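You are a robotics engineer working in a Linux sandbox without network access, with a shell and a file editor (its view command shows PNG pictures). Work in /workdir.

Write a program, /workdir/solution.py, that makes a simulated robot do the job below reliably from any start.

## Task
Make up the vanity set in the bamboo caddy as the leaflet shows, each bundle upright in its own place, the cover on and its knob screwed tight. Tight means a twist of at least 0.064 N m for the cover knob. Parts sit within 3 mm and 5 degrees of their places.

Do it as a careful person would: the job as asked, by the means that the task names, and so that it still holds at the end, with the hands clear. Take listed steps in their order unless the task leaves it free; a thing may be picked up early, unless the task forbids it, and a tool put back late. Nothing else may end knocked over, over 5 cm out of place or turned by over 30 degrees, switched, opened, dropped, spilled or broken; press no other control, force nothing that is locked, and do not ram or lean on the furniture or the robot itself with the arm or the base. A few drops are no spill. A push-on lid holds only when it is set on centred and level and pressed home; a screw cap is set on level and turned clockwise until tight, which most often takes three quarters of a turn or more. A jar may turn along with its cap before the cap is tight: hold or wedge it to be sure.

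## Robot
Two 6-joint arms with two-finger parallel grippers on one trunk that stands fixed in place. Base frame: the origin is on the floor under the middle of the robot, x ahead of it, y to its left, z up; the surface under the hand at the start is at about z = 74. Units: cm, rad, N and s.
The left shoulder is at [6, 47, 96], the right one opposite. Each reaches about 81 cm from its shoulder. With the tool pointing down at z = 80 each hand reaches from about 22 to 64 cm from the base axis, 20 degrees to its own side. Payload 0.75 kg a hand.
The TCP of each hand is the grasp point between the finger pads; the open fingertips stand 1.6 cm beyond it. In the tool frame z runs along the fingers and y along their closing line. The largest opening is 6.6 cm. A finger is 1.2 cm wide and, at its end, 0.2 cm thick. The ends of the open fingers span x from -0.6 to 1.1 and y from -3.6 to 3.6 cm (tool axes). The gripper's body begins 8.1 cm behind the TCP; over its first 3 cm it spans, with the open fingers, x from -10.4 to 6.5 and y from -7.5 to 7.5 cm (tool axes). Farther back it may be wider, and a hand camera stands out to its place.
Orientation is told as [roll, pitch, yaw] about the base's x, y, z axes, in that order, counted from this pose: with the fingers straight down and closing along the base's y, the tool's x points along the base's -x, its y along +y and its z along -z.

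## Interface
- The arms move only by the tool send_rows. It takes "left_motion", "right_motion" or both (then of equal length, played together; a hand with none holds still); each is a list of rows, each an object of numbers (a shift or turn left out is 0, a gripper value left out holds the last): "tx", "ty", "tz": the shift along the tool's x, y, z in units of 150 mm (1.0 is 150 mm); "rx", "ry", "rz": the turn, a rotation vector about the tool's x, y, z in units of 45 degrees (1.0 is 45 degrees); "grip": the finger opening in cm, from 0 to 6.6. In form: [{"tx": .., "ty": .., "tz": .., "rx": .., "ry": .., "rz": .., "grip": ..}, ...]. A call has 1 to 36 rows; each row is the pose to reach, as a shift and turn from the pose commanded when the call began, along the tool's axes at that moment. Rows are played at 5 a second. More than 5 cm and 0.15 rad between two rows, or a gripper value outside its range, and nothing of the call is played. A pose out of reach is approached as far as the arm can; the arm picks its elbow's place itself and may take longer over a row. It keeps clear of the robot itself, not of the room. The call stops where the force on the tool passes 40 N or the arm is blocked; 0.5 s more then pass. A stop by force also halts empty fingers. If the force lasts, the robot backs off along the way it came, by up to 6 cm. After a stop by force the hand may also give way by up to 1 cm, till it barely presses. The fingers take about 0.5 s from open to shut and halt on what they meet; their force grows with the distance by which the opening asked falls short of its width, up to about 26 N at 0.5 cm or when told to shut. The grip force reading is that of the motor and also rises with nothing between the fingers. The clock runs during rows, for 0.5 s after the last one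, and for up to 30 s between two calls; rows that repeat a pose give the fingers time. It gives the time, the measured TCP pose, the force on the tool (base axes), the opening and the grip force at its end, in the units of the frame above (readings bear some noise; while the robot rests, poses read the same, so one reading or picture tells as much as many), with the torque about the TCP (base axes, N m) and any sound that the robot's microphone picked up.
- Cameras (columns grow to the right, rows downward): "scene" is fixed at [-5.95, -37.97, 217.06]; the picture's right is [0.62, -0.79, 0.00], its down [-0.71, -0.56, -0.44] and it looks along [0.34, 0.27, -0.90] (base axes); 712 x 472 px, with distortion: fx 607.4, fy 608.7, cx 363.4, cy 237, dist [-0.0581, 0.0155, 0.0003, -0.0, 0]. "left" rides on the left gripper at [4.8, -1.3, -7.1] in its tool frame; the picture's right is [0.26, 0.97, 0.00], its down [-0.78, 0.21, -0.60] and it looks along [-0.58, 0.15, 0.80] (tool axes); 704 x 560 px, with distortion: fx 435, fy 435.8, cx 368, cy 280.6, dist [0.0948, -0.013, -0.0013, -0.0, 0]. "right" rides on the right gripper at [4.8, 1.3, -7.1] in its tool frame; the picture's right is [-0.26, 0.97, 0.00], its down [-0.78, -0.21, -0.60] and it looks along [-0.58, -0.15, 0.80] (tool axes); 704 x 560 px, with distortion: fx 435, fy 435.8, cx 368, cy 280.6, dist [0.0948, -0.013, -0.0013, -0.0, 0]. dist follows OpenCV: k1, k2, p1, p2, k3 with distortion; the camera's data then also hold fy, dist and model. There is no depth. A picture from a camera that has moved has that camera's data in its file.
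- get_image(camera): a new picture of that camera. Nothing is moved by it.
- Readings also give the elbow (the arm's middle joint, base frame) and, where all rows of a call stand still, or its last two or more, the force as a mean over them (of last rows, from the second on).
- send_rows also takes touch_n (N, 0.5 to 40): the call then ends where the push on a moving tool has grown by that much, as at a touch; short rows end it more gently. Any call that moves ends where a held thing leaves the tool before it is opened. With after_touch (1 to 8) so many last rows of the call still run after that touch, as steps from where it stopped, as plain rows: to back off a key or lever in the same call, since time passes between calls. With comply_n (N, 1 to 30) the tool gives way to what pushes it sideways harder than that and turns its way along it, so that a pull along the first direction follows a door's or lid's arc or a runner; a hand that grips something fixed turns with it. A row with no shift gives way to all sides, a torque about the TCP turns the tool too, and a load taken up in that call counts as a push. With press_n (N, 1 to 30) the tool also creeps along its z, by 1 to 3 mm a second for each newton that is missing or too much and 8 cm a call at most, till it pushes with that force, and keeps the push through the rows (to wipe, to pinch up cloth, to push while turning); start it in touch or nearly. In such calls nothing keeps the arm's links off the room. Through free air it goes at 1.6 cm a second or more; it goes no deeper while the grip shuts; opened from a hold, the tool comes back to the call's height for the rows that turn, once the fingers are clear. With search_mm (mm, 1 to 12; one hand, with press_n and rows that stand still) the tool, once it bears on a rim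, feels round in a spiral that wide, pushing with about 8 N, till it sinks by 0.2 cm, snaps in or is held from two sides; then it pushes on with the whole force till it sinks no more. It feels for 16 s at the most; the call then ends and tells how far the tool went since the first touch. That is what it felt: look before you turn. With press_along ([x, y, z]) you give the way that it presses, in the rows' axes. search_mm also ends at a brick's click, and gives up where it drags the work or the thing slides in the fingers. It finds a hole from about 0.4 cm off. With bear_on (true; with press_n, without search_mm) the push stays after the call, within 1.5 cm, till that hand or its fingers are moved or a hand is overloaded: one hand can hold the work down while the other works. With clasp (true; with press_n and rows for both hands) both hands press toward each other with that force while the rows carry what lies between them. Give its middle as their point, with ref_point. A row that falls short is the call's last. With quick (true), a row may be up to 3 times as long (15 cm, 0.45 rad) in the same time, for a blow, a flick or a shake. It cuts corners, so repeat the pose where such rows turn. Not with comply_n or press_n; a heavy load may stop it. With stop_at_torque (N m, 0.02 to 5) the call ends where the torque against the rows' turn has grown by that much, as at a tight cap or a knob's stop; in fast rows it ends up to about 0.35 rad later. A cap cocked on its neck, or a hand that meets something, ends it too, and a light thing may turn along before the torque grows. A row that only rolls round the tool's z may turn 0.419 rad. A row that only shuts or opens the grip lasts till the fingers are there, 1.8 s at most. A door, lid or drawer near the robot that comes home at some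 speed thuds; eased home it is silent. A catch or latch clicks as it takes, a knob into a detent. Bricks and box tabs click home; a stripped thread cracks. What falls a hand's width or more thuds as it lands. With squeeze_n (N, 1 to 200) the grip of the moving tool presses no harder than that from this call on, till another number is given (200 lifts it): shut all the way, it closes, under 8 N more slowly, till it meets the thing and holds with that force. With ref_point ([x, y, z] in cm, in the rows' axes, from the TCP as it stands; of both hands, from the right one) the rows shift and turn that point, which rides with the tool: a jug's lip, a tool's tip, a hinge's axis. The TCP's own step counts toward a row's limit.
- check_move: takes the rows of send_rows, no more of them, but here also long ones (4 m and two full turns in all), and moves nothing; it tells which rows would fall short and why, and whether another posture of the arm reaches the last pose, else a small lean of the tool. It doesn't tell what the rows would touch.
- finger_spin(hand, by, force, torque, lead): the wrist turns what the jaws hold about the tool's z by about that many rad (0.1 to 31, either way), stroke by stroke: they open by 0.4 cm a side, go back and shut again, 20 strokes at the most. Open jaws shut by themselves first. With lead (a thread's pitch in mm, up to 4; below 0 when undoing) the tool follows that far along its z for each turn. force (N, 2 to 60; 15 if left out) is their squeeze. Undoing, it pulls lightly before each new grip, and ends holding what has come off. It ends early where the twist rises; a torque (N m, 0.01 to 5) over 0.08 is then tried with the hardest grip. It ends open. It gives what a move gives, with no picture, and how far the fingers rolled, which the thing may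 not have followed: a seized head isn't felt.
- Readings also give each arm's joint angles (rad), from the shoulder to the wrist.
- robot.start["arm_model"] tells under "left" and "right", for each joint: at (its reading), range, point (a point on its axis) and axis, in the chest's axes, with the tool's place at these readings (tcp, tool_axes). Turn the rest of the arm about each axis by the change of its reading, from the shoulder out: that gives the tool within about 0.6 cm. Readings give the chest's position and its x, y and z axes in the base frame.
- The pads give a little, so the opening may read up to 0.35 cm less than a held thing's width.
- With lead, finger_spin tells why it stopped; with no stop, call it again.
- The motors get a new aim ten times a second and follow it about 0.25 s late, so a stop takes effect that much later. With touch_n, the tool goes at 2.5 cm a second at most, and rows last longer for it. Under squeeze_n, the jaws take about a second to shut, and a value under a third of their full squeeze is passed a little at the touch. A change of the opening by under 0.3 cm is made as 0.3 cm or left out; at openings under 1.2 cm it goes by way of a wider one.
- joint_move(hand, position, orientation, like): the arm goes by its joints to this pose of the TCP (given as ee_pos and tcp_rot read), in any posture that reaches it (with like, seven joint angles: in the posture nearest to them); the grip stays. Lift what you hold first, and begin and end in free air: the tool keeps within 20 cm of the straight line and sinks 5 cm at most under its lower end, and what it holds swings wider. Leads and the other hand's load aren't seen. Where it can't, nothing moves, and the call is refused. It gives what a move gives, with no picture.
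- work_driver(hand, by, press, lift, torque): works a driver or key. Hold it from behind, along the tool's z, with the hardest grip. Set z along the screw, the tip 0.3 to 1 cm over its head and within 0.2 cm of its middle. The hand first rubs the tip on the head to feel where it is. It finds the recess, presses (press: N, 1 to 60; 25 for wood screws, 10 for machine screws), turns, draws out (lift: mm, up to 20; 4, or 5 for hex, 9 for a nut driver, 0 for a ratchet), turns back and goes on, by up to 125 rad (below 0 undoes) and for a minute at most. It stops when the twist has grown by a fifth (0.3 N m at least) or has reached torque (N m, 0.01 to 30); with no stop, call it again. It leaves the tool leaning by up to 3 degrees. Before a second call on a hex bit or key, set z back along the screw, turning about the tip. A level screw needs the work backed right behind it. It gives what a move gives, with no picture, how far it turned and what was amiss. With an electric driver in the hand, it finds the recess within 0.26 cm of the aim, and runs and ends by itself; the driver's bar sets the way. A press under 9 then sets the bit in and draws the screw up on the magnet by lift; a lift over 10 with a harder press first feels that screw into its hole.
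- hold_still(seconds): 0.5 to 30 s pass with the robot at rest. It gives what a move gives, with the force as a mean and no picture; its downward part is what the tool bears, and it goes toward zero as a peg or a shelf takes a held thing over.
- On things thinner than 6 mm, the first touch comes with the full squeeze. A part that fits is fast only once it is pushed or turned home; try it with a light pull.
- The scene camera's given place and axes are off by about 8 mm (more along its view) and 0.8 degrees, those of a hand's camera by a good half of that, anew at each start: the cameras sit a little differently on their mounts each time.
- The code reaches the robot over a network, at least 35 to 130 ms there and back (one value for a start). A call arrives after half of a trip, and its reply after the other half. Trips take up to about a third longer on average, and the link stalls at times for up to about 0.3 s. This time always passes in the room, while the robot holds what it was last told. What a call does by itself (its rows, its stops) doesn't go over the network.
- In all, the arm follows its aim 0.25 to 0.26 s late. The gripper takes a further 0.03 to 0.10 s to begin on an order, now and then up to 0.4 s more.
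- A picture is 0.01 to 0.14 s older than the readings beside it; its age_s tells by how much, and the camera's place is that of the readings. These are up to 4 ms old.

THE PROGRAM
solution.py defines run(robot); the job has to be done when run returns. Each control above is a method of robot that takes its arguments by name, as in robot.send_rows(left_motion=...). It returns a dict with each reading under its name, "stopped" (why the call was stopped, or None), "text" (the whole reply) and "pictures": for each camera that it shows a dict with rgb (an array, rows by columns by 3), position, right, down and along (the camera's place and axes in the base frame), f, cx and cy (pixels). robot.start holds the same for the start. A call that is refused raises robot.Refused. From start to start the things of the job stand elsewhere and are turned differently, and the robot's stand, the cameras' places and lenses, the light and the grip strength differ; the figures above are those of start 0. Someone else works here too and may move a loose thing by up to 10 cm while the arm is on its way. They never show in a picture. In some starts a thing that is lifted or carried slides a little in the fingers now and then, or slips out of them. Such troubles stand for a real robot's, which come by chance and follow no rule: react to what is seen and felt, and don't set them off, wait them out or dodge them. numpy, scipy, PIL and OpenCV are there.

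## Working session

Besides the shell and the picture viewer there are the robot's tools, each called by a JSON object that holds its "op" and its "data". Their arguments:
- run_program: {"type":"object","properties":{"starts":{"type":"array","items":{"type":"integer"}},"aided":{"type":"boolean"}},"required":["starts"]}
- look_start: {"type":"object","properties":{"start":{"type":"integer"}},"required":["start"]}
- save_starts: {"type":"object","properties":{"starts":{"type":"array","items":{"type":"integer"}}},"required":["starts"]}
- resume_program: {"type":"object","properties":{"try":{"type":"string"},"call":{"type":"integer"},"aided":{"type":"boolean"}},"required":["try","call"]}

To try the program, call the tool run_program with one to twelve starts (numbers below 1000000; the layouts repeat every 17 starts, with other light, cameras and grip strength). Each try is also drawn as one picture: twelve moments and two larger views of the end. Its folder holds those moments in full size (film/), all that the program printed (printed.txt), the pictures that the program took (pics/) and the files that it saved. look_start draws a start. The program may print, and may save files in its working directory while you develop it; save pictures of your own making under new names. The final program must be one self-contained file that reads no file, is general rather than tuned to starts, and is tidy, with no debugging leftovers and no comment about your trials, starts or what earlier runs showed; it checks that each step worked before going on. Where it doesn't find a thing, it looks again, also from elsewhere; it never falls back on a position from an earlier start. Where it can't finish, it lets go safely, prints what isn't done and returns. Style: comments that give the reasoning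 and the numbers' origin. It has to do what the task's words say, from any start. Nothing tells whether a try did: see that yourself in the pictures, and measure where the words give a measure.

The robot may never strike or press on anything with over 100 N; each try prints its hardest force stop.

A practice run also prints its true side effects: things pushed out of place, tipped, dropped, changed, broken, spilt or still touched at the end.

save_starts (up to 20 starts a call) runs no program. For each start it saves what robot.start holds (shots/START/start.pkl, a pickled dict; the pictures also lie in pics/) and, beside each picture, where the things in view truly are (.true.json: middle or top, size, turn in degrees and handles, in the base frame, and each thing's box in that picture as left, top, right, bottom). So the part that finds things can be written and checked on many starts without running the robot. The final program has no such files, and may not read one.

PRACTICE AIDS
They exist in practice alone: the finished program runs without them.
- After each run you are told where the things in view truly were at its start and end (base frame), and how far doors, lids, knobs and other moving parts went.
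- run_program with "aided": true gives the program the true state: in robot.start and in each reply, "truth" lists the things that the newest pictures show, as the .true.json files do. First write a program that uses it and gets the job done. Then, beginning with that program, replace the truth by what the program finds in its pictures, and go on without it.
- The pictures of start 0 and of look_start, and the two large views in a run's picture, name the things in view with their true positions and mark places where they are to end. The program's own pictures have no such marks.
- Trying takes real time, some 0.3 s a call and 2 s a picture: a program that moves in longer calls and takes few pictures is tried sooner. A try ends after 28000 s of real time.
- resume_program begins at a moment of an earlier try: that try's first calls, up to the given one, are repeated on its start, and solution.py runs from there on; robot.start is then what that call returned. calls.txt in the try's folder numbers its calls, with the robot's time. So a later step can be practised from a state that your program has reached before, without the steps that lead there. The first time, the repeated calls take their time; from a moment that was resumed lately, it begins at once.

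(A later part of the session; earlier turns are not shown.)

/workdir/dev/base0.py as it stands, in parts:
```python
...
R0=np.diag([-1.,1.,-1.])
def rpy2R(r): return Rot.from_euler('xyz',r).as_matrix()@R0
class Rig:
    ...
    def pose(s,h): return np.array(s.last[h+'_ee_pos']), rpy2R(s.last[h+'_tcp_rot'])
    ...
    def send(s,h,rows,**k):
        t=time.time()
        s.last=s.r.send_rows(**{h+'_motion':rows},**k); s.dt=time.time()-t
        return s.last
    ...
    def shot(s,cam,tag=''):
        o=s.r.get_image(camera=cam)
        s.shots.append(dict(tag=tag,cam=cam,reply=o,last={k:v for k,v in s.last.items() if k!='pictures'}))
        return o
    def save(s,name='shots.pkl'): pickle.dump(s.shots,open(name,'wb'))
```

View /tmp/a.png

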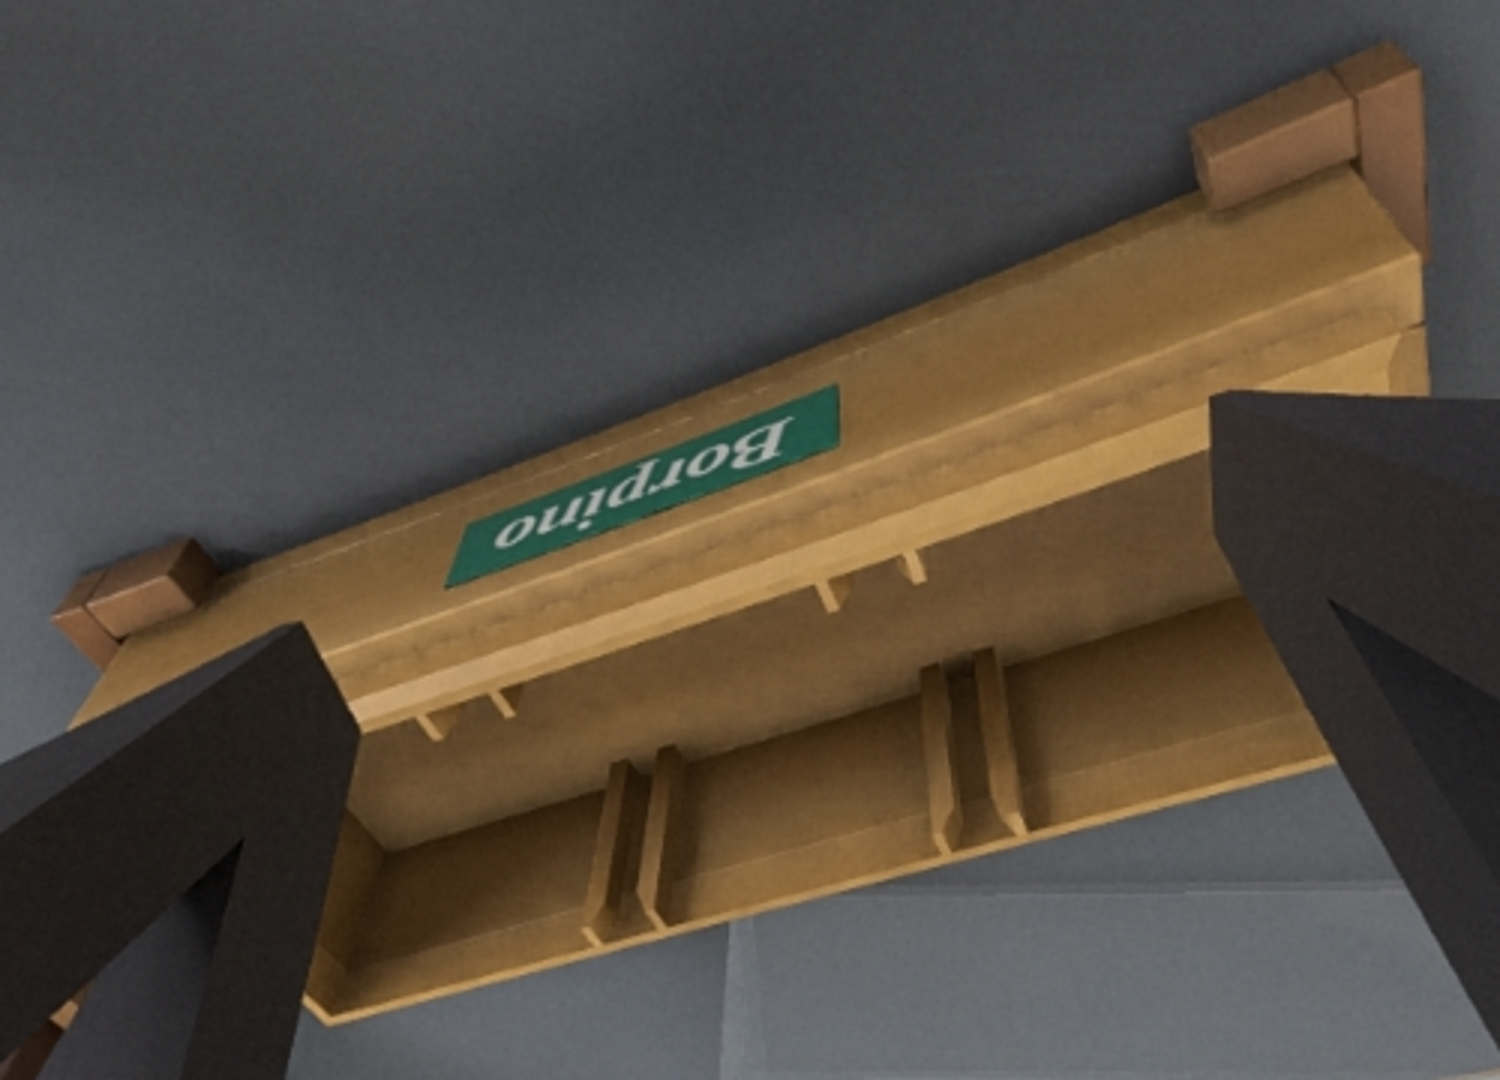

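View /tmp/b.png

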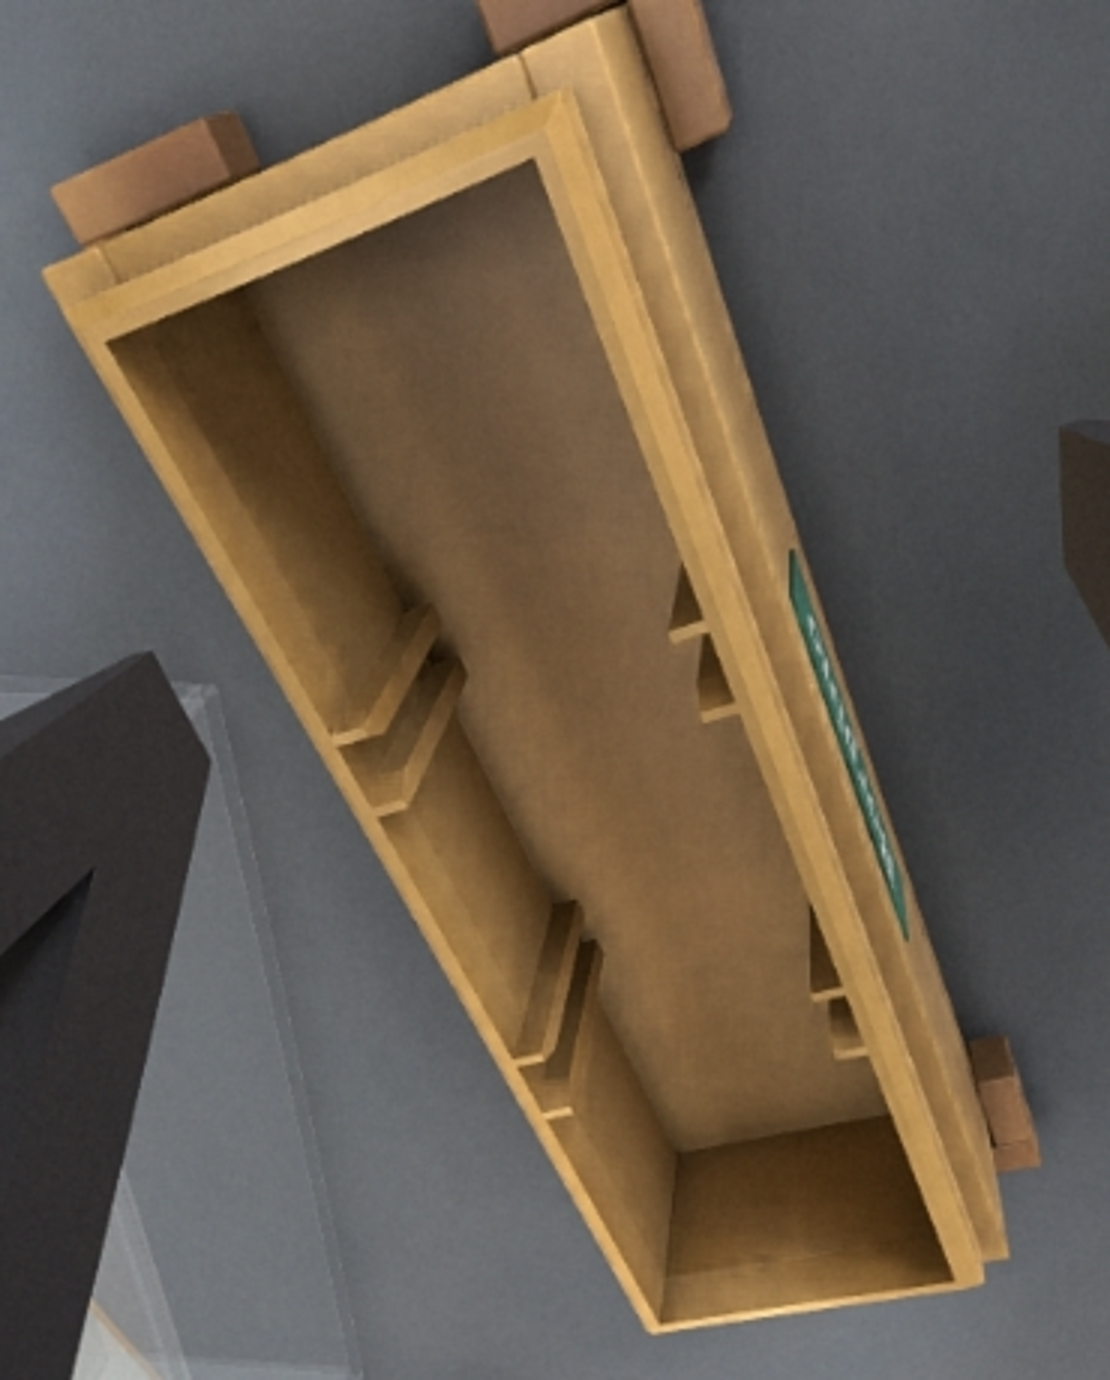

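```bash
cd /workdir && cat > dev/kin0.py <<'EOF'
def _rx(a): c,s=np.cos(a),np.sin(a); return np.array([[1,0,0],[0,c,-s],[0,s,c]])
def _ry(a): c,s=np.cos(a),np.sin(a); return np.array([[c,0,s],[0,1,0],[-s,0,c]])
def _rz(a): c,s=np.cos(a),np.sin(a); return np.array([[c,-s,0],[s,c,0],[0,0,1]])
SH={'left':np.array([6,47,96.]),'right':np.array([6,-47,96.])}
def fk(h,q):
    sg=-1 if h=='left' else 1
    R=_rz(sg*q[0])@_ry(q[1]); p=SH[h]+R@[6,0,30]
    R=R@_ry(q[2]); p=p+R@[0,0,30]
    R=R@_rz(sg*q[3])@_ry(q[4]); p=p+R@[0,0,19.96]
    return p,R@_rz(sg*q[5])
def ik(h,p,R):
    sg=-1 if h=='left' else 1
    w=np.array(p)-19.96*R[:,2]-SH[h]
    a=np.arctan2(w[1],w[0]); r=np.hypot(w[0],w[1]); d=np.linalg.norm(w); L=np.hypot(6,30); o=np.arctan2(6,30)
    c=(d*d-L*L-900)/(2*L*30); e=np.arccos(np.clip(c,-1,1))
    q2=np.arctan2(r,w[2])-np.arctan2(30*np.sin(e),L+30*np.cos(e))-o; q3=e+o
    M=(_rz(a)@_ry(q2+q3)).T@R
    q5=np.arccos(M[2,2]); q4=np.arctan2(M[1,2],M[0,2]); q6=np.arctan2(M[2,1],-M[2,0])
    return np.array([sg*a,q2,q3,sg*q4,q5,sg*q6])
def q6(o,h): return np.delete(np.array(o[h+'_joint angles']),2)
EOF
cat dev/base0.py dev/kin0.py > dev/b.py; python3 - <<'EOF'
import sys; sys.path.insert(0,'/workdir/dev')
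from b import *
S=pickle.load(open('/workdir/runs/002_start2/shots.pkl','rb'))
for s in S[:11]:
  for h in ('left','right')[(s is not S[0]):]:
    o=s['last']; p,R=fk(h,q6(o,h)); print(h,(p-o[h+'_ee_pos']).round(2), Rot.from_matrix(R@rpy2R(o[h+'_tcp_rot']).T).as_rotvec().round(3), (ik(h,o[h+'_ee_pos'],rpy2R(o[h+'_tcp_rot']))-q6(o,h)).round(3),o['chest position'],o['chest axes'][0])
EOF
cat dev/b.py > solution.py; cat >> solution.py <<'EOF'
def run(robot):
    g=Rig(robot); h='right'; log=[]
    p0,_=g.pose(h); cmd=[p0.copy(),R0.copy()]
    def rec(tag):
        log.append((tag,cmd[0].copy(),cmd[1].copy(),{k:v for k,v in g.last.items() if k not in('pictures','truth')}))
    def goto(p,R,tag,step=2.5,hold=2):
        p=np.array(p,float)
        d=cmd[1].T@(p-cmd[0]); w=Rot.from_matrix(cmd[1].T@R).as_rotvec()
        n=int(max(1,np.ceil(np.linalg.norm(d)/step),np.ceil(np.linalg.norm(w)/0.1)))
        rows=[]
        for i in list(range(1,n+1))+[n]*hold:
            a=i/n; v=np.r_[d*a/15,w*a/(np.pi/4)]
            rows.append({k:float(x) for k,x in zip(('tx','ty','tz','rx','ry','rz'),v)})
        o=g.send(h,rows); cmd[0]=p; cmd[1]=R; rec(tag)
        if o['stopped']: print(tag,o['stopped'])
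    rec('start')
    P=np.array([42,-22,92.]); R=rpy2R([0,0,0])
    goto(P,R,'go')
    for i in range(3):
        g.last=robot.hold_still(seconds=1.0); rec('hold')
    for ax in range(3):
        e=np.eye(3)[ax]
        for k in list(range(1,9))+list(range(7,-9,-1))+list(range(-7,1)):
            goto(P+e*0.15*k,R,'ax%d'%ax)
    rng=np.random.default_rng(0)
    for i in range(40):
        while True:
            p=np.array([rng.uniform(30,55),rng.uniform(-35,0),rng.uniform(90,100)]); R=rpy2R([rng.uniform(-.1,.5),rng.uniform(-.6,.1),rng.uniform(-.8,.8)])
            if np.linalg.norm(p-20*R[:,2]-SH[h])<59.5: break
        goto(p,R,'rand',step=rng.choice([1.5,4]))
    g.last=robot.hold_still(seconds=3.0); rec('hold')
    print(robot.check_move(right_motion=[dict(tx=-2.0)])['text'])
    pickle.dump(log,open('log.pkl','wb'))
EOF
```

```text
left [ 0.04 -0.01  0.  ] [ 0.     0.002 -0.001] [-0.    -0.003  0.002  0.    -0.001  0.001] [-0.01, -0.01, 96.01] [1.0, 0.0, 0.0]
right [0.03 0.05 0.04] [0.002 0.001 0.002] [ 0.001 -0.001  0.003 -0.002 -0.001  0.002] [-0.01, -0.01, 96.01] [1.0, 0.0, 0.0]
right [ 0.02  0.05 -0.05] [0.    0.001 0.001] [ 0.    -0.019  0.035 -0.003 -0.017 -0.002] [-0.01, -0.01, 96.01] [1.0, 0.0, 0.0]
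right [ 0.02 -0.01 -0.02] [-0.001  0.002  0.   ] [ 0.001 -0.014  0.028 -0.002 -0.015 -0.002] [-0.01, -0.01, 96.01] [1.0, 0.0, 0.0]
right [ 0.02 -0.01 -0.08] [-0.001  0.001 -0.   ] [ 0.001 -0.004  0.006 -0.001 -0.003  0.001] [-0.01, -0.01, 96.01] [1.0, 0.0, 0.0]
right [ 0.12 -0.03  0.05] [-0.    -0.002 -0.   ] [ 0.001 -0.002  0.005  0.002 -0.002  0.   ] [-0.01, -0.01, 96.01] [1.0, 0.0, 0.0]
right [ 0.05 -0.01 -0.01] [-0.001  0.    -0.001] [ 0.    -0.002  0.004  0.001 -0.002 -0.001] [-0.01, -0.01, 96.01] [1.0, 0.0, 0.0]
right [ 0.03  0.04 -0.02] [-0.002  0.001  0.   ] [-0.001 -0.003  0.005  0.001 -0.003 -0.001] [-0.01, -0.01, 96.01] [1.0, 0.0, 0.0]
right [ 0.02 -0.   -0.05] [-0.    -0.     0.001] [ 0.    -0.001  0.     0.     0.001  0.001] [-0.01, -0.01, 96.01] [1.0, 0.0, 0.0]
right [ 0.02 -0.01 -0.  ] [0.001 0.    0.001] [ 0.001 -0.    -0.    -0.001  0.001  0.002] [-0.01, -0.01, 96.01] [1.0, 0.0, 0.0]
right [ 0.05 -0.03 -0.06] [-0.002  0.003  0.001] [ 0.002 -0.003  0.004 -0.002 -0.004  0.003] [-0.01, -0.01, 96.01] [1.0, 0.0, 0.0]
right [-0.01 -0.04 -0.14] [-0.002  0.002 -0.   ] [ 0.     0.001 -0.005 -0.001  0.002 -0.   ] [-0.01, -0.01, 96.01] [1.0, 0.0, 0.0]
```

{"op": "run_program", "data": {"starts": [2]}}

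```text
start 2: the program ran to its end; ended at 235 s after 142 calls; force stops 0; side effects: none; picture: runs/003_start2/film.png
truly, at the start (base frame, cm): divider middle [58.0, -19.6, 78.5], turned -84.0 degrees; divider middle [58.6, -25.6, 78.5], turned -84.0 degrees; pink swab bundle middle [38.8, 0.9, 78.6], turned -151.0 degrees; blue banded pad stack middle [58.5, 13.4, 78.3], turned 99.0 degrees; black swab bundle middle [41.1, 12.8, 78.6], turned -176.0 degrees; clear cover middle [62.1, -0.2, 78.3], turned 76.0 degrees; cover knob middle [41.3, -13.0, 76.2], turned -64.0 degrees; bamboo caddy middle [51.5, -5.2, 76.9], turned -84.0 degrees; vanity set kitting board middle [52.5, -5.1, 75.2], turned -84.0 degrees
truly, at the end (base frame, cm): divider middle [58.0, -19.6, 78.5], turned -84.0 degrees; divider middle [58.6, -25.6, 78.5], turned -84.0 degrees; pink swab bundle middle [38.8, 0.9, 78.6], turned -151.0 degrees; blue banded pad stack middle [58.5, 13.4, 78.3], turned 99.0 degrees; black swab bundle middle [41.1, 12.8, 78.6], turned -176.0 degrees; clear cover middle [62.1, -0.2, 78.3], turned 76.0 degrees; cover knob middle [41.3, -13.0, 76.2], turned -64.0 degrees; bamboo caddy middle [51.5, -5.2, 76.9], turned -84.0 degrees; vanity set kitting board middle [52.5, -5.1, 75.2], turned -84.0 degrees
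right hand would fall short: row 1 (row 1: the arm is stretched; short by 16.5 cm and 0.0 rad; no clear posture reaches the last pose from here)
```

```bash
cd /workdir && cat > /tmp/an.py <<'EOF'
import sys; sys.path.insert(0,'/workdir/dev')
from b import *
np.set_printoptions(linewidth=200,suppress=True,precision=3)
L=pickle.load(open('/workdir/runs/003_start2/log.pkl','rb')); h='right'
prev=None
for i,(tag,p,R,o) in enumerate(L):
    qc=ik(h,p,R); qr=ik(h,o[h+'_ee_pos'],rpy2R(o[h+'_tcp_rot']))
    if prev is None: prev=qr
    if i<22 or (68<i<94) or 101<i<122:
        print(tag,(p-[42,-22,92]).round(2) if tag!='rand' else '',(o[h+'_ee_pos']-p).round(2),((qr-qc)*1000).round().astype(int),np.sign(qr-prev).astype(int) if tag=='rand' else '',o[h+'_mean force'] if h+'_mean force' in o else '')
    prev=qr
EOF
python3 /tmp/an.py
```

```text
start [-4.27  4.3   8.45] [0. 0. 0.] [ -1  15 -22   1  29  -6]  
go [0. 0. 0.] [-0.08  0.11  0.66] [  1  -1 -22   4  34  -3]  [0.21, 0.46, 1.32]
hold [0. 0. 0.] [-0.08  0.11  0.66] [  1  -1 -22   4  34  -3]  [0.23, 0.36, 1.23]
hold [0. 0. 0.] [-0.08  0.11  0.66] [  1  -1 -22   4  34  -3]  [-0.06, 0.26, 1.13]
hold [0. 0. 0.] [-0.08  0.11  0.66] [  1  -1 -22   4  34  -3]  [-0.21, 0.32, 1.27]
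ax0 [0.15 0.   0.  ] [-0.23  0.1   0.54] [  4  -2 -16   3  31   0]  [-1.37, -0.32, 0.29]
ax0 [0.3 0.  0. ] [-0.38  0.07  0.31] [  4  -1 -10   4  28  -2]  [-2.38, -1.59, -0.07]
ax0 [0.45 0.   0.  ] [-0.47 -0.08  0.23] [ 3 -3 -3  3 27 -3]  [-3.02, -2.16, -0.62]
ax0 [0.6 0.  0. ] [-0.51 -0.03  0.23] [ 5 -3 -3  3 27 -2]  [-3.36, -2.1, -0.56]
ax0 [0.75 0.   0.  ] [-0.43 -0.05  0.2 ] [ 3 -1 -5  3 27 -3]  [-3.77, -1.75, -0.29]
ax0 [0.9 0.  0. ] [-0.43  0.04  0.16] [ 5  1 -7  3 27 -1]  [-3.64, -1.85, -0.26]
ax0 [1.05 0.   0.  ] [-0.37 -0.03  0.17] [ 3  1 -8  3 27 -3]  [-3.36, -2.03, -0.53]
ax0 [1.2 0.  0. ] [-0.42  0.    0.05] [ 4  3 -6  4 26 -2]  [-3.67, -1.93, -0.2]
ax0 [1.05 0.   0.  ] [-0.27 -0.01  0.05] [  2   7 -12   4  29  -5]  [-1.97, -0.58, -0.3]
ax0 [0.9 0.  0. ] [-0.06  0.02  0.02] [  0  11 -18   3  27  -6]  [1.14, 1.57, 0.75]
ax0 [0.75 0.   0.  ] [ 0.01 -0.05 -0.05] [ -3  15 -21   4  29  -9]  [2.4, 1.86, 0.5]
ax0 [0.6 0.  0. ] [ 0.04 -0.14 -0.29] [ -4  18 -18   3  26 -10]  [2.24, 2.07, -0.08]
ax0 [0.45 0.   0.  ] [ 0.14 -0.16 -0.37] [ -6  22 -21   4  26 -13]  [3.46, 1.91, -0.47]
ax0 [0.3 0.  0. ] [ 0.1  -0.23 -0.48] [ -7  24 -20   3  28 -13]  [4.0, 2.17, -0.26]
ax0 [0.15 0.   0.  ] [ 0.12 -0.15 -0.49] [ -6  26 -23   3  29 -12]  [4.19, 2.62, -0.44]
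ax0 [0. 0. 0.] [ 0.04 -0.15 -0.47] [ -5  24 -20   4  28 -11]  [3.58, 2.26, -0.72]
ax0 [-0.15  0.    0.  ] [ 0.12 -0.19 -0.43] [ -7  24 -23   4  30 -13]  [3.55, 2.37, -0.64]
ax2 [0.   0.   0.15] [-0.06 -0.35  0.05] [ -7   5  -9   3  25 -13]  [-2.9, -2.47, -0.38]
ax2 [0.  0.  0.3] [-0.07 -0.35 -0.1 ] [ -7   8  -9   3  24 -13]  [-2.27, -1.61, -0.5]
ax2 [0.   0.   0.45] [-0.05 -0.36 -0.1 ] [ -7  10 -11   3  27 -15]  [-2.38, -1.99, -0.64]
ax2 [0.  0.  0.6] [-0.08 -0.39 -0.25] [ -8  10  -7   4  23 -15]  [-1.36, -1.48, -0.9]
ax2 [0.   0.   0.75] [-0.16 -0.4  -0.39] [ -7  12  -4   3  22 -13]  [-1.43, -1.73, -0.68]
ax2 [0.  0.  0.9] [-0.18 -0.39 -0.44] [ -6  13  -5   3  24 -13]  [-1.02, -1.43, -1.04]
ax2 [0.   0.   1.05] [-0.2  -0.4  -0.49] [ -6  15  -6   3  26 -13]  [-1.07, -0.84, -1.35]
ax2 [0.  0.  1.2] [-0.23 -0.42 -0.64] [ -7  17  -3   5  23 -14]  [-0.75, -0.55, -1.45]
ax2 [0.   0.   1.05] [-0.23 -0.42 -0.48] [ -7  15  -6   5  28 -14]  [-0.09, -0.71, -1.24]
ax2 [0.  0.  0.9] [-0.2  -0.4  -0.34] [ -6  14  -9   3  30 -13]  [-0.13, -0.72, -0.43]
ax2 [0.   0.   0.75] [-0.08 -0.31 -0.19] [ -6  13 -13   3  30 -13]  [0.65, 0.2, -0.4]
ax2 [0.  0.  0.6] [-0.05 -0.29 -0.04] [ -6  11 -15   4  31 -13]  [0.18, -0.06, -0.21]
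ax2 [0.   0.   0.45] [-0.04 -0.26  0.12] [ -6   9 -17   5  33 -13]  [0.03, -0.26, -0.1]
ax2 [0.  0.  0.3] [ 0.06 -0.11  0.26] [ -4   8 -21   3  30 -10]  [1.07, 0.15, 0.4]
ax2 [0.   0.   0.15] [ 0.12 -0.07  0.41] [ -5   5 -22   4  29 -11]  [0.44, 0.32, 0.91]
ax2 [0. 0. 0.] [ 0.1  -0.06  0.43] [ -4   4 -21   5  29 -11]  [0.54, 0.15, 1.02]
ax2 [ 0.    0.   -0.15] [ 0.13 -0.07  0.51] [ -5   3 -22   5  30 -12]  [0.42, 0.37, 1.49]
ax2 [ 0.   0.  -0.3] [ 0.15 -0.03  0.55] [ -4   4 -25   4  32 -10]  [0.27, -0.02, 1.67]
ax2 [ 0.    0.   -0.45] [ 0.09 -0.1   0.47] [ -5   2 -20   4  28 -11]  [-0.16, 0.14, 0.78]
ax2 [ 0.   0.  -0.6] [ 0.13 -0.07  0.57] [ -5   1 -21   4  29 -11]  [0.44, -0.02, 1.41]
ax2 [ 0.    0.   -0.75] [ 0.09 -0.06  0.53] [ -4   0 -19   4  28 -10]  [0.42, -0.17, 1.32]
ax2 [ 0.   0.  -0.9] [ 0.09 -0.08  0.54] [ -4   0 -19   4  28 -10]  [0.47, 0.12, 1.5]
ax2 [ 0.    0.   -1.05] [ 0.11 -0.07  0.53] [ -4   0 -20   4  28 -11]  [0.33, -0.13, 1.22]
ax2 [ 0.   0.  -1.2] [ 0.03 -0.11  0.42] [ -4   1 -16   5  27 -11]  [-0.13, -0.44, 1.42]
ax2 [ 0.    0.   -1.05] [ 0.01 -0.13  0.27] [ -4   3 -14   3  24 -10]  [-0.02, -0.25, 0.59]
rand  [-0.19  0.23 -1.02] [  5  28 -20 -19  31  23] [-1 -1  1  1 -1 -1] [2.37, 1.57, -0.57]
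rand  [-0.04 -0.02  0.62] [ -1  -9 -14  14  29 -22] [ 1 -1  1 -1 -1  1] [0.4, 0.1, 1.03]
rand  [0.14 0.12 0.27] [ -2  16 -27   2  34  -7] [-1 -1  1  1  1 -1] [2.23, 1.91, 0.08]
rand  [-0.17 -0.37  0.15] [-2 -1 -7  1 32 -2] [ 1  1 -1 -1  1 -1] [-1.84, -2.72, -0.77]
rand  [-0.3   0.22 -0.5 ] [  4  18 -16  22  26 -30] [-1 -1  1 -1 -1  1] [2.32, 3.15, -0.29]
rand  [-0.31  0.23 -0.  ] [  5  10 -18   5  30  -1] [-1  1 -1  1  1 -1] [-5.01, -2.13, -0.84]
rand  [ 0.08  0.17 -0.58] [  3  31 -33  -1  40   1] [-1 -1  1  1 -1 -1] [3.99, 1.5, -0.34]
rand  [ 0.12 -0.12  0.28] [-10   3 -21  34  30 -44] [ 1 -1  1 -1 -1  1] [2.33, 0.84, -0.01]
rand  [-0.48  0.26  0.01] [ 8  0 -9  6 32  0] [-1  1 -1  1  1 -1] [-2.74, -0.87, -0.85]
rand  [-0.19 -0.18 -0.27] [ 0  8 -9 -5 25 -1] [ 1  1 -1  1  1  1] [-3.93, -2.35, -1.1]
rand  [-0.28  0.11 -0.18] [  4  13 -19   0  31   8] [-1  1 -1  1  1 -1] [-4.59, -2.09, -0.91]
rand  [ 0.   -0.37 -0.73] [ -8  15 -11 -15  34   5] [ 1 -1  1  1 -1 -1] [2.93, 2.71, -1.06]
rand  [-0.32  0.18 -0.11] [  3   8 -12  -3  30   2] [-1  1 -1  1  1  1] [-3.93, -0.54, -1.13]
rand  [-0.03  0.06 -0.4 ] [ -1  48 -85   4  67   5] [ 1  1 -1 -1  1 -1] [-5.8, -4.63, -1.47]
rand  [-0.3   0.39 -0.46] [ 13  16 -14 -40  15  49] [-1 -1  1  1 -1 -1] [2.57, 2.09, -0.61]
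rand  [-0.26  0.32 -0.04] [  7   9 -12   5  23  -9] [-1  1 -1 -1  1  1] [-3.05, -1.08, -0.79]
rand  [ 0.11 -0.29  0.07] [ -6   8 -22   3  44  -4] [ 1  1  1  1 -1 -1] [-2.22, -2.94, -0.37]
rand  [-0.03  0.19 -0.18] [  2  12 -19  36  26 -45] [-1 -1  1 -1 -1  1] [2.96, 1.97, -0.65]
rand  [ 0.15 -0.31  0.12] [-11   7 -22  18  35 -18] [ 1  1 -1  1  1 -1] [-3.0, -2.63, -0.67]
rand  [-0.3   0.18 -0.07] [  6  22 -39   0  48   5] [-1  1 -1  1  1 -1] [-4.56, -3.19, -1.79]
```

```bash
cd /workdir && cat > /tmp/an.py <<'EOF'
import sys; sys.path.insert(0,'/workdir/dev')
from b import *
np.set_printoptions(linewidth=200,suppress=True,precision=3)
L=pickle.load(open('/workdir/runs/003_start2/log.pkl','rb')); h='right'
prev=None
p0=L[0][1]; Rs=rpy2R(L[0][3][h+'_tcp_rot']); D=Rs@R0.T
E=[];S=[]
for i,(tag,p,R,o) in enumerate(L):
    qc=ik(h,p0+D@(p-p0),D@R); qr=q6(o,h)
    if prev is None: prev=qr
    if i<36 or 101<i<122:
        print(tag,(p-[42,-22,92]).round(2) if tag!='rand' else '',(qr*1000).astype(int),((qr-qc)*1000).round().astype(int),np.sign(qr-prev).astype(int) if tag=='rand' else '',(fk(h,qr)[0]-o[h+'_ee_pos']).round(2))
    if tag=='rand': E.append(qr-qc); S.append(np.sign(qr-prev))
    prev=qr
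E=np.array(E)*1000;S=np.array(S)
for j in range(6): print(j,[(np.median(E[S[:,j]==s,j]).round(1),E[S[:,j]==s,j].std().round(1)) for s in (1,-1)])
EOF
python3 /tmp/an.py
```

```text
start [-4.27  4.3   8.45] [ 745  271 1395    2 1497  738] [ 0  2 -4  1  2 -2]  [0.03 0.05 0.04]
go [0. 0. 0.] [ 609  340 1559    3 1253  602] [  1  -9 -10   5   7  -1]  [ 0.02  0.02 -0.01]
hold [0. 0. 0.] [ 609  340 1559    3 1253  602] [  1  -9 -10   5   7  -1]  [ 0.02  0.02 -0.01]
hold [0. 0. 0.] [ 609  340 1559    3 1253  602] [  1  -9 -10   5   7  -1]  [ 0.02  0.02 -0.01]
hold [0. 0. 0.] [ 609  340 1559    3 1253  602] [  1  -9 -10   5   7  -1]  [ 0.02  0.02 -0.01]
ax0 [0.15 0.   0.  ] [ 609  344 1559    3 1253  602] [ 3 -9 -3  5  5  1]  [ 0.    0.02 -0.06]
ax0 [0.3 0.  0. ] [ 607  349 1559    3 1253  600] [ 3 -8  3  5  3  1]  [ 0.04 -0.03 -0.05]
ax0 [0.45 0.   0.  ] [ 604  351 1559    3 1255  597] [  2 -10   9   5   3   0]  [ 0.02 -0.01 -0.06]
ax0 [0.6 0.  0. ] [ 604  354 1552    3 1257  597] [  4 -11   8   5   2   1]  [0.04 0.03 0.01]
ax0 [0.75 0.   0.  ] [ 600  360 1545    3 1258  593] [ 2 -9  7  5  1 -1]  [ 0.04 -0.   -0.03]
ax0 [0.9 0.  0. ] [ 600  365 1538    3 1260  593] [ 4 -8  6  5  1  1]  [ 0.02 -0.01 -0.02]
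ax0 [1.05 0.   0.  ] [ 597  372 1527    3 1265  590] [ 3 -5  1  5  4  0]  [ 0.05  0.06 -0.03]
ax0 [1.2 0.  0. ] [ 595  375 1524    3 1265  588] [ 2 -6  5  5  2  0]  [0.06 0.   0.04]
ax0 [1.05 0.   0.  ] [ 595  375 1525    3 1265  588] [ 1 -2 -1  5  4 -2]  [ 0.03 -0.    0.01]
ax0 [0.9 0.  0. ] [ 595  375 1525    3 1260  588] [-1  2 -7  5  1 -4]  [0.06 0.02 0.04]
ax0 [0.75 0.   0.  ] [ 595  375 1529    3 1260  588] [-3  6 -9  5  3 -6]  [0.04 0.03 0.  ]
ax0 [0.6 0.  0. ] [ 595  375 1538    3 1255  588] [-5 10 -6  5  0 -8]  [ 0.02  0.02 -0.01]
ax0 [0.45 0.   0.  ] [ 595  375 1539    3 1255  588] [ -7  14 -11   5   3  -9]  [0.04 0.02 0.04]
ax0 [0.3 0.  0. ] [ 597  374 1546    3 1255  588] [ -7  17 -10   5   5 -11]  [0.01 0.05 0.  ]
ax0 [0.15 0.   0.  ] [ 599  372 1550    3 1253  592] [ -7  19 -12   5   5  -9]  [ 0.03  0.   -0.01]
ax0 [0. 0. 0.] [ 602  367 1559    3 1250  593] [ -6  18 -10   5   4 -10]  [ 0.03  0.   -0.06]
ax0 [-0.15  0.    0.  ] [ 602  363 1564    3 1248  595] [ -8  18 -11   5   4 -10]  [ 0.03 -0.01 -0.07]
ax0 [-0.3  0.   0. ] [ 602  360 1569    3 1246  595] [ -9  19 -11   5   4 -12]  [ 0.01 -0.02 -0.02]
ax0 [-0.45  0.    0.  ] [ 606  356 1573    3 1244  599] [ -7  19 -13   5   4 -10]  [ 0.07  0.   -0.01]
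ax0 [-0.6  0.   0. ] [ 611  353 1581    3 1243  602] [ -4  20 -11   5   5  -9]  [-0.02  0.02 -0.07]
ax0 [-0.75  0.    0.  ] [ 611  353 1581    3 1243  602] [ -6  23 -17   5   7 -11]  [-0.02  0.02 -0.07]
ax0 [-0.9  0.   0. ] [ 613  346 1588    3 1241  604] [ -6  20 -16   5   7 -11]  [0.02 0.06 0.03]
ax0 [-1.05  0.    0.  ] [ 613  339 1597    3 1237  606] [ -8  17 -13   5   5 -11]  [0.06 0.   0.01]
ax0 [-1.2  0.   0. ] [ 616  337 1599    3 1237  607] [ -7  19 -17   5   7 -12]  [ 0.05  0.01 -0.05]
ax0 [-1.05  0.    0.  ] [ 616  337 1599    3 1237  609] [ -5  15 -11   5   5  -8]  [ 0.06 -0.01 -0.05]
ax0 [-0.9  0.   0. ] [ 616  337 1599    3 1237  609] [-3 11 -5  5  3 -6]  [ 0.08 -0.   -0.05]
ax0 [-0.75  0.    0.  ] [ 616  337 1599    3 1239  609] [-1  7  1  5  3 -4]  [ 0.07 -0.02 -0.04]
ax0 [-0.6  0.   0. ] [ 618  337 1595    3 1239  609] [ 3  4  3  5  1 -2]  [ 0.05  0.07 -0.01]
ax0 [-0.45  0.    0.  ] [ 618  337 1590    3 1243  609] [5 0 4 5 3 0]  [-0.03  0.03 -0.04]
ax0 [-0.3  0.   0. ] [ 614  337 1583    3 1244  607] [ 3 -4  3  5  2  0]  [ 0.07 -0.01 -0.02]
ax0 [-0.15  0.    0.  ] [ 613  340 1578    3 1246  606] [ 3 -5  3  5  2  1]  [ 0.03 -0.01 -0.05]
rand  [ 473  288 1590  613  850 -536] [ 3 18 -4  0  7  2] [-1 -1  1  1 -1 -1] [ 0.06 -0.02 -0.02]
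rand  [1033  140 1941 -180  618 1419] [ 1 -8 -7 -8  3 -1] [ 1 -1  1 -1 -1  1] [ 0.    0.02 -0.04]
rand  [ 504 -332 2253  150  935  586] [-1  9 -8  8 -1 -8] [-1 -1  1  1  1 -1] [0.05 0.   0.06]
rand  [ 934  220 1663    3 1008  297] [ 0 -7  2 -9  7  7] [ 1  1 -1 -1  1 -1] [0.03 0.04 0.01]
rand  [ 843  188 1841 -222  740 1086] [  5  13  -7   5   2 -11] [-1 -1  1 -1 -1  1] [0.05 0.02 0.07]
rand  [ 431  532 1126  -45 1487  -28] [ 2 -5  4 10  2  3] [-1  1 -1  1  1 -1] [ 0.04 -0.02  0.03]
rand  [ 281  323 1602   56  974 -220] [  0  22 -17  11  13  -2] [-1 -1  1  1 -1 -1] [0.02 0.02 0.01]
rand  [ 541 -281 2368 -333  595  637] [ -8   3  -4  14  -3 -13] [ 1 -1  1 -1 -1  1] [ 0.02  0.   -0.  ]
rand  [ 442   10 1868   10  749  192] [  6 -10   9  10   4   2] [-1  1 -1  1  1 -1] [0.04 0.01 0.06]
rand  [ 487  436 1216  112 1168  232] [-3 -9 11  1 -2 -4] [ 1  1 -1  1  1  1] [0.06 0.01 0.12]
rand  [ 464  565 1058  206 1319  -47] [ 0 -4  5  6  3  4] [-1  1 -1  1  1 -1] [ 0.04 -0.03  0.  ]
rand  [ 724  209 1763  459  625  -72] [-7  8  0 -5  8 -7] [ 1 -1  1  1 -1 -1] [0.05 0.   0.05]
rand  [  91  330 1450  466 1173  518] [ -3  -2   9  16   7 -15] [-1  1 -1  1  1  1] [ 0.06 -0.01 -0.01]
rand  [ 700  874  522  103 1311  171] [ -1  23 -49   4  33   6] [ 1  1 -1 -1  1 -1] [-0.02  0.04  0.04]
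rand  [ 668   24 2128  717  452 -414] [ 14  14  -3   4 -10   2] [-1 -1  1  1 -1 -1] [0.01 0.   0.06]
rand  [ 379  204 1609 -106 1319  374] [ 5 -1  6 13 -3 -5] [-1  1 -1 -1  1  1] [ 0.02  0.07 -0.04]
rand  [ 998  340 1656   42  860  215] [ -6   6 -18  -7  20   4] [ 1  1  1  1 -1 -1] [0.06 0.04 0.03]
rand  [ 604   73 2084 -466  478 1452] [ 2 10 -8  7 -1 -9] [-1 -1  1 -1 -1  1] [ 0.03 -0.    0.01]
rand  [ 728  229 1597 -168  906  901] [-10  -1  -7   8   9  -3] [ 1  1 -1  1  1 -1] [ 0.04  0.02 -0.03]
rand  [ 654  586  941    7 1400  490] [  3   3 -12   1  18   8] [-1  1 -1  1  1 -1] [ 0.06 -0.05 -0.03]
0 [(np.float64(-3.9), np.float64(4.0)), (np.float64(1.7), np.float64(4.3))]
1 [(np.float64(-1.5), np.float64(7.8)), (np.float64(12.6), np.float64(8.1))]
2 [(np.float64(-7.1), np.float64(6.4)), (np.float64(1.4), np.float64(13.8))]
3 [(np.float64(3.9), np.float64(5.7)), (np.float64(4.5), np.float64(7.6))]
4 [(np.float64(3.0), np.float64(9.1)), (np.float64(7.5), np.float64(7.4))]
5 [(np.float64(-6.6), np.float64(6.2)), (np.float64(1.8), np.float64(5.2))]
```

```bash
cd /workdir
cat dev/base0.py dev/kin0.py > dev/b.py; cat >> dev/b.py <<'EOF'
CAMP={'left':np.array([4.8,-1.3,-7.1]),'right':np.array([4.8,1.3,-7.1])}
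CAMA={'left':np.array([-0.58,0.15,0.80]),'right':np.array([-0.58,-0.15,0.80])}
class Rig2(Rig):
    def __init__(s,robot):
        super().__init__(robot); s.qc={h:ik(h,*s.pose(h)) for h in SH}; s.cmd={h:s.pose(h) for h in SH}
    def play(s,h,poses,grip=None,**k):
        for i in range(0,len(poses),36):
            p0,Rc=s.cmd[h]; rows=[]
            for p,R in poses[i:i+36]:
                v=np.r_[Rc.T@(p-p0)/15,Rot.from_matrix(Rc.T@R).as_rotvec()/(np.pi/4)]
                rows.append({a:float(x) for a,x in zip(('tx','ty','tz','rx','ry','rz'),v)})
                if grip is not None: rows[-1]['grip']=grip
            o=s.send(h,rows,**k); s.cmd[h]=(p,R)
            s.log.append((h,ik(h,p,R),{a:b for a,b in o.items() if a not in('pictures',)}))
            if o['stopped']: print('STOP',o['stopped'])
        s.qc[h]=ik(h,p,R); return o
    def goq(s,h,q,step=2.5,hold=2,**k):
        q0=s.qc[h]; p0,Ra=fk(h,q0); p1,Rb=fk(h,q)
        n=int(max(1,np.ceil(np.linalg.norm(p1-p0)/step),np.ceil(np.abs(q-q0).sum()/0.14)))
        P=[fk(h,q0+(q-q0)*i/n) for i in list(range(1,n+1))+[n]*hold]
        return s.play(h,P,**k)
    def line(s,h,p,R,step=1.0,hold=2,**k):
        p0,Ra=s.cmd[h]; w=Rot.from_matrix(Ra.T@R).as_rotvec(); p=np.array(p,float)
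        n=int(max(1,np.ceil(np.linalg.norm(p-p0)/step),np.ceil(np.linalg.norm(w)/0.08)))
        P=[(p0+(p-p0)*i/n,Ra@Rot.from_rotvec(w*i/n).as_matrix()) for i in list(range(1,n+1))+[n]*hold]
        return s.play(h,P,**k)
def okq(h,p,R,reach=59.8):
    q=ik(h,p,R)
    return np.linalg.norm(np.array(p)-19.96*R[:,2]-SH[h])<reach and 0.35<q[4]<2.05 and abs(q[3])<1.5 and abs(q[5])<2.8 and q[1]<1.17
EOF
cat dev/b.py > solution.py; cat >> solution.py <<'EOF'
def run(robot):
    g=Rig2(robot); rng=np.random.default_rng(1)
    T={t['name']:t for t in robot.start['truth']}; c=np.array(T['bamboo caddy']['centre'])
    PARK={'left':([28,42,103],R0),'right':([28,-42,103],R0)}
    for h in SH: g.goq(h,ik(h,*PARK[h]))
    g.shot('scene','parked')
    for h in SH:
        sg=1 if h=='right' else -1
        for i in range(24):
            while True:
                tgt=c+[rng.uniform(-3,3),rng.uniform(-5,5),0]
                R=Rot.from_rotvec([sg*rng.uniform(-.3,.7),rng.uniform(-.7,.4),0]).as_matrix()@rpy2R([0,0,sg*rng.uniform(-1.2,2.4)])
                p=tgt-R@CAMA[h]*rng.uniform(17,30)-R@CAMP[h]
                if not(okq(h,p,R) and p[2]>86.5): continue
                q=ik(h,p,R)
                if min(fk(h,g.qc[h]+(q-g.qc[h])*a)[0][2] for a in np.linspace(0,1,10))>86: break
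            g.goq(h,q,hold=3); g.shot(h,'cal')
        g.goq(h,ik(h,*PARK[h]))
        for gr in (6.6,5.8,4.6,3.6,2.7,1.5,0.4):
            g.play(h,[g.cmd[h]]*4,grip=gr); g.shot(h,'grip')
        g.play(h,[g.cmd[h]]*4,grip=6.6)
    g.save(); pickle.dump(g.log,open('log.pkl','wb'))
EOF
```

```text
(no output)
```

{"op": "run_program", "data": {"starts": [3,4,7], "aided": true}}

```text
start 3: the program ran to its end; ended at 328 s after 136 calls; force stops 0; side effects: none; picture: runs/004_start3/film.png
truly, at the start (base frame, cm): divider middle [49.2, -13.7, 78.5], turned -87.0 degrees; divider middle [49.6, -19.7, 78.5], turned -87.0 degrees; pink swab bundle middle [30.6, 12.2, 78.6], turned 175.0 degrees; blue banded pad stack middle [57.4, 17.7, 78.3], turned 51.0 degrees; black swab bundle middle [46.4, 17.7, 78.6], turned -122.0 degrees; clear cover middle [53.9, 1.6, 78.3], turned -87.0 degrees; cover knob middle [31.9, -15.0, 76.2], turned 95.0 degrees; bamboo caddy middle [43.4, 1.0, 76.9], turned -87.0 degrees; vanity set kitting board middle [44.4, 1.0, 75.2], turned -87.0 degrees
truly, at the end (base frame, cm): divider middle [49.2, -13.7, 78.5], turned -87.0 degrees; divider middle [49.6, -19.7, 78.5], turned -87.0 degrees; pink swab bundle middle [30.6, 12.2, 78.6], turned 175.0 degrees; blue banded pad stack middle [57.4, 17.7, 78.3], turned 51.0 degrees; black swab bundle middle [46.4, 17.7, 78.6], turned -122.0 degrees; clear cover middle [53.9, 1.6, 78.3], turned -87.0 degrees; cover knob middle [31.9, -15.0, 76.2], turned 95.0 degrees

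start 4: the program ran to its end; ended at 315 s after 135 calls; force stops 0; side effects: none; picture: runs/004_start4/film.png
truly, at the start (base frame, cm): divider middle [49.6, -22.0, 78.5], turned -94.0 degrees; divider middle [49.1, -27.9, 78.5], turned -94.0 degrees; pink swab bundle middle [43.6, 16.3, 78.6], turned 67.0 degrees; blue banded pad stack middle [57.1, 8.2, 78.3], turned 138.0 degrees; black swab bundle middle [32.2, -13.0, 78.6], turned -31.0 degrees; clear cover middle [60.6, -7.3, 78.3], turned -75.0 degrees; cover knob middle [34.3, -2.3, 76.2], turned -131.0 degrees; bamboo caddy middle [45.7, -6.6, 76.9], turned -94.0 degrees; vanity set kitting board middle [46.7, -6.7, 75.2], turned -94.0 degrees
truly, at the end (base frame, cm): divider middle [49.6, -22.0, 78.5], turned -94.0 degrees; divider middle [49.1, -27.9, 78.5], turned -94.0 degrees; pink swab bundle middle [43.6, 16.3, 78.6], turned 67.0 degrees; blue banded pad stack middle [57.1, 8.2, 78.3], turned 138.0 degrees; black swab bundle middle [32.2, -13.0, 78.6], turned -31.0 degrees; clear cover middle [60.6, -7.3, 78.3], turned -75.0 degrees; cover knob middle [34.3, -2.3, 76.2], turned -131.0 degrees

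start 7: the program ran to its end; ended at 341 s after 141 calls; force stops 0; side effects: none; picture: runs/004_start7/film.png
truly, at the start (base frame, cm): divider middle [49.5, -20.6, 78.5], turned -86.0 degrees; divider middle [49.9, -26.6, 78.5], turned -86.0 degrees; pink swab bundle middle [33.9, -0.9, 78.6], turned -73.0 degrees; blue banded pad stack middle [59.7, -19.0, 78.3], turned 70.0 degrees; black swab bundle middle [38.2, -21.5, 78.6], turned 96.0 degrees; clear cover middle [55.2, -1.7, 78.3], turned -94.0 degrees; cover knob middle [48.6, -31.4, 76.2], turned 12.0 degrees; bamboo caddy middle [43.6, -6.0, 76.9], turned -86.0 degrees; vanity set kitting board middle [44.6, -5.9, 75.2], turned -86.0 degrees
truly, at the end (base frame, cm): divider middle [49.5, -20.6, 78.5], turned -86.0 degrees; divider middle [49.9, -26.6, 78.5], turned -86.0 degrees; pink swab bundle middle [33.9, -0.9, 78.6], turned -73.0 degrees; blue banded pad stack middle [59.7, -19.0, 78.3], turned 70.0 degrees; black swab bundle middle [38.2, -21.5, 78.6], turned 96.0 degrees; clear cover middle [55.2, -1.7, 78.3], turned -94.0 degrees; cover knob middle [48.6, -31.4, 76.2], turned 12.0 degrees
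```

```bash
cd /workdir && cat > dev/geo0.py <<'EOF'
import sys; sys.path.insert(0,'/workdir/dev')
from b import *
np.set_printoptions(linewidth=200,suppress=True,precision=3)
def T4(p,R):
    T=np.eye(4); T[:3,:3]=R; T[:3,3]=p; return T
def camT(pic): 
    R=np.array([pic['right'],pic['down'],pic['along']]).T
    u,_,v=np.linalg.svd(R); return T4(pic['position'],u@v)
def proj(pic,Xc):
    x=Xc[...,0]/Xc[...,2]; y=Xc[...,1]/Xc[...,2]; k1,k2,p1,p2,k3=pic['dist']; r=x*x+y*y; r=np.minimum(r,2.5)
    f=1+k1*r+k2*r*r+k3*r**3
    return np.stack([pic['f']*(x*f+2*p1*x*y+p2*(r+2*x*x))+pic['cx'],pic['fy']*(y*f+p1*(r+2*y*y)+2*p2*x*y)+pic['cy']],-1)
def tf(T,X): return X@T[:3,:3].T+T[:3,3]
def rect(a,b,z,c=(0,0)):
    P=np.array([[-a,-b,z],[a,-b,z],[a,b,z],[-a,b,z]])+[c[0],c[1],0]; return [(P[i],P[(i+1)%4]) for i in range(4)]
def draw(im,pic,Tco,segs,col=(255,0,0),s=1):
    for a,b in segs:
        X=tf(Tco,np.linspace(a,b,12)); X=X[X[:,2]>1]
        if len(X)<2: continue
        uv=(proj(pic,X)+.5)*s-.5
        cv2.polylines(im,[np.round(uv*16).astype(np.int32)],False,col,1,cv2.LINE_AA,4)
def sheet(ims,cols,out,scale=1):
    ims=[cv2.resize(i,None,fx=scale,fy=scale,interpolation=cv2.INTER_AREA) for i in ims]
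    h=max(i.shape[0] for i in ims); w=max(i.shape[1] for i in ims); W=np.zeros((h*((len(ims)+cols-1)//cols),w*cols,3),np.uint8)
    for k,i in enumerate(ims): W[k//cols*h:k//cols*h+i.shape[0],k%cols*w:k%cols*w+i.shape[1]]=i
    cv2.imwrite(out,W[...,::-1])
EOF
cat > /tmp/an.py <<'EOF'
import sys; sys.path.insert(0,'/workdir/dev')
from geo0 import *
ims=[]
for st in (3,4,7):
    S=pickle.load(open(f'/workdir/runs/004_start{st}/shots.pkl','rb'))
    c=[t for t in S[0]['reply']['truth'] if 'caddy' in t['name']][0]
    To=T4([*c['centre'][:2],74.9],_rz(np.radians(c['yaw'])) if 0 else Rot.from_euler('z',c['yaw'],degrees=True).as_matrix())
    for i in (2,9,35,44):
        s=S[i]; pic=s['reply']['pictures'][s['cam']]; im=pic['rgb'].copy()
        draw(im,pic,np.linalg.inv(camT(pic))@To,rect(8.1,2.9,0)+rect(7.6,2.3,4)+rect(28,15,0,(0,1)))
        ims.append(im)
    for i in (2,35):
        s=S[i]; h=s['cam']; pic=s['reply']['pictures'][h]; o=s['last']
        M=np.linalg.inv(T4(*fk(h,q6(o,h))))@camT(pic); print(h,M[:3,3],M[:3,:3].T.ravel(),pic['f'],pic['fy'],pic['cx'],pic['cy'],pic['dist'])
sheet(ims,4,'/tmp/a.png',0.55)
EOF
python3 /tmp/an.py
```

```text
Traceback (most recent call last):
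  File "/tmp/an.py", line 6, in <module>
    c=[t for t in S[0]['reply']['truth'] if 'caddy' in t['name']][0]
      ~~~~~~~~~~~~~~~~~~~~~~~~~~~~~~~~~~~~~~~~~~~~~~~~~~~~~~~~~~~^^^
IndexError: list index out of range
```

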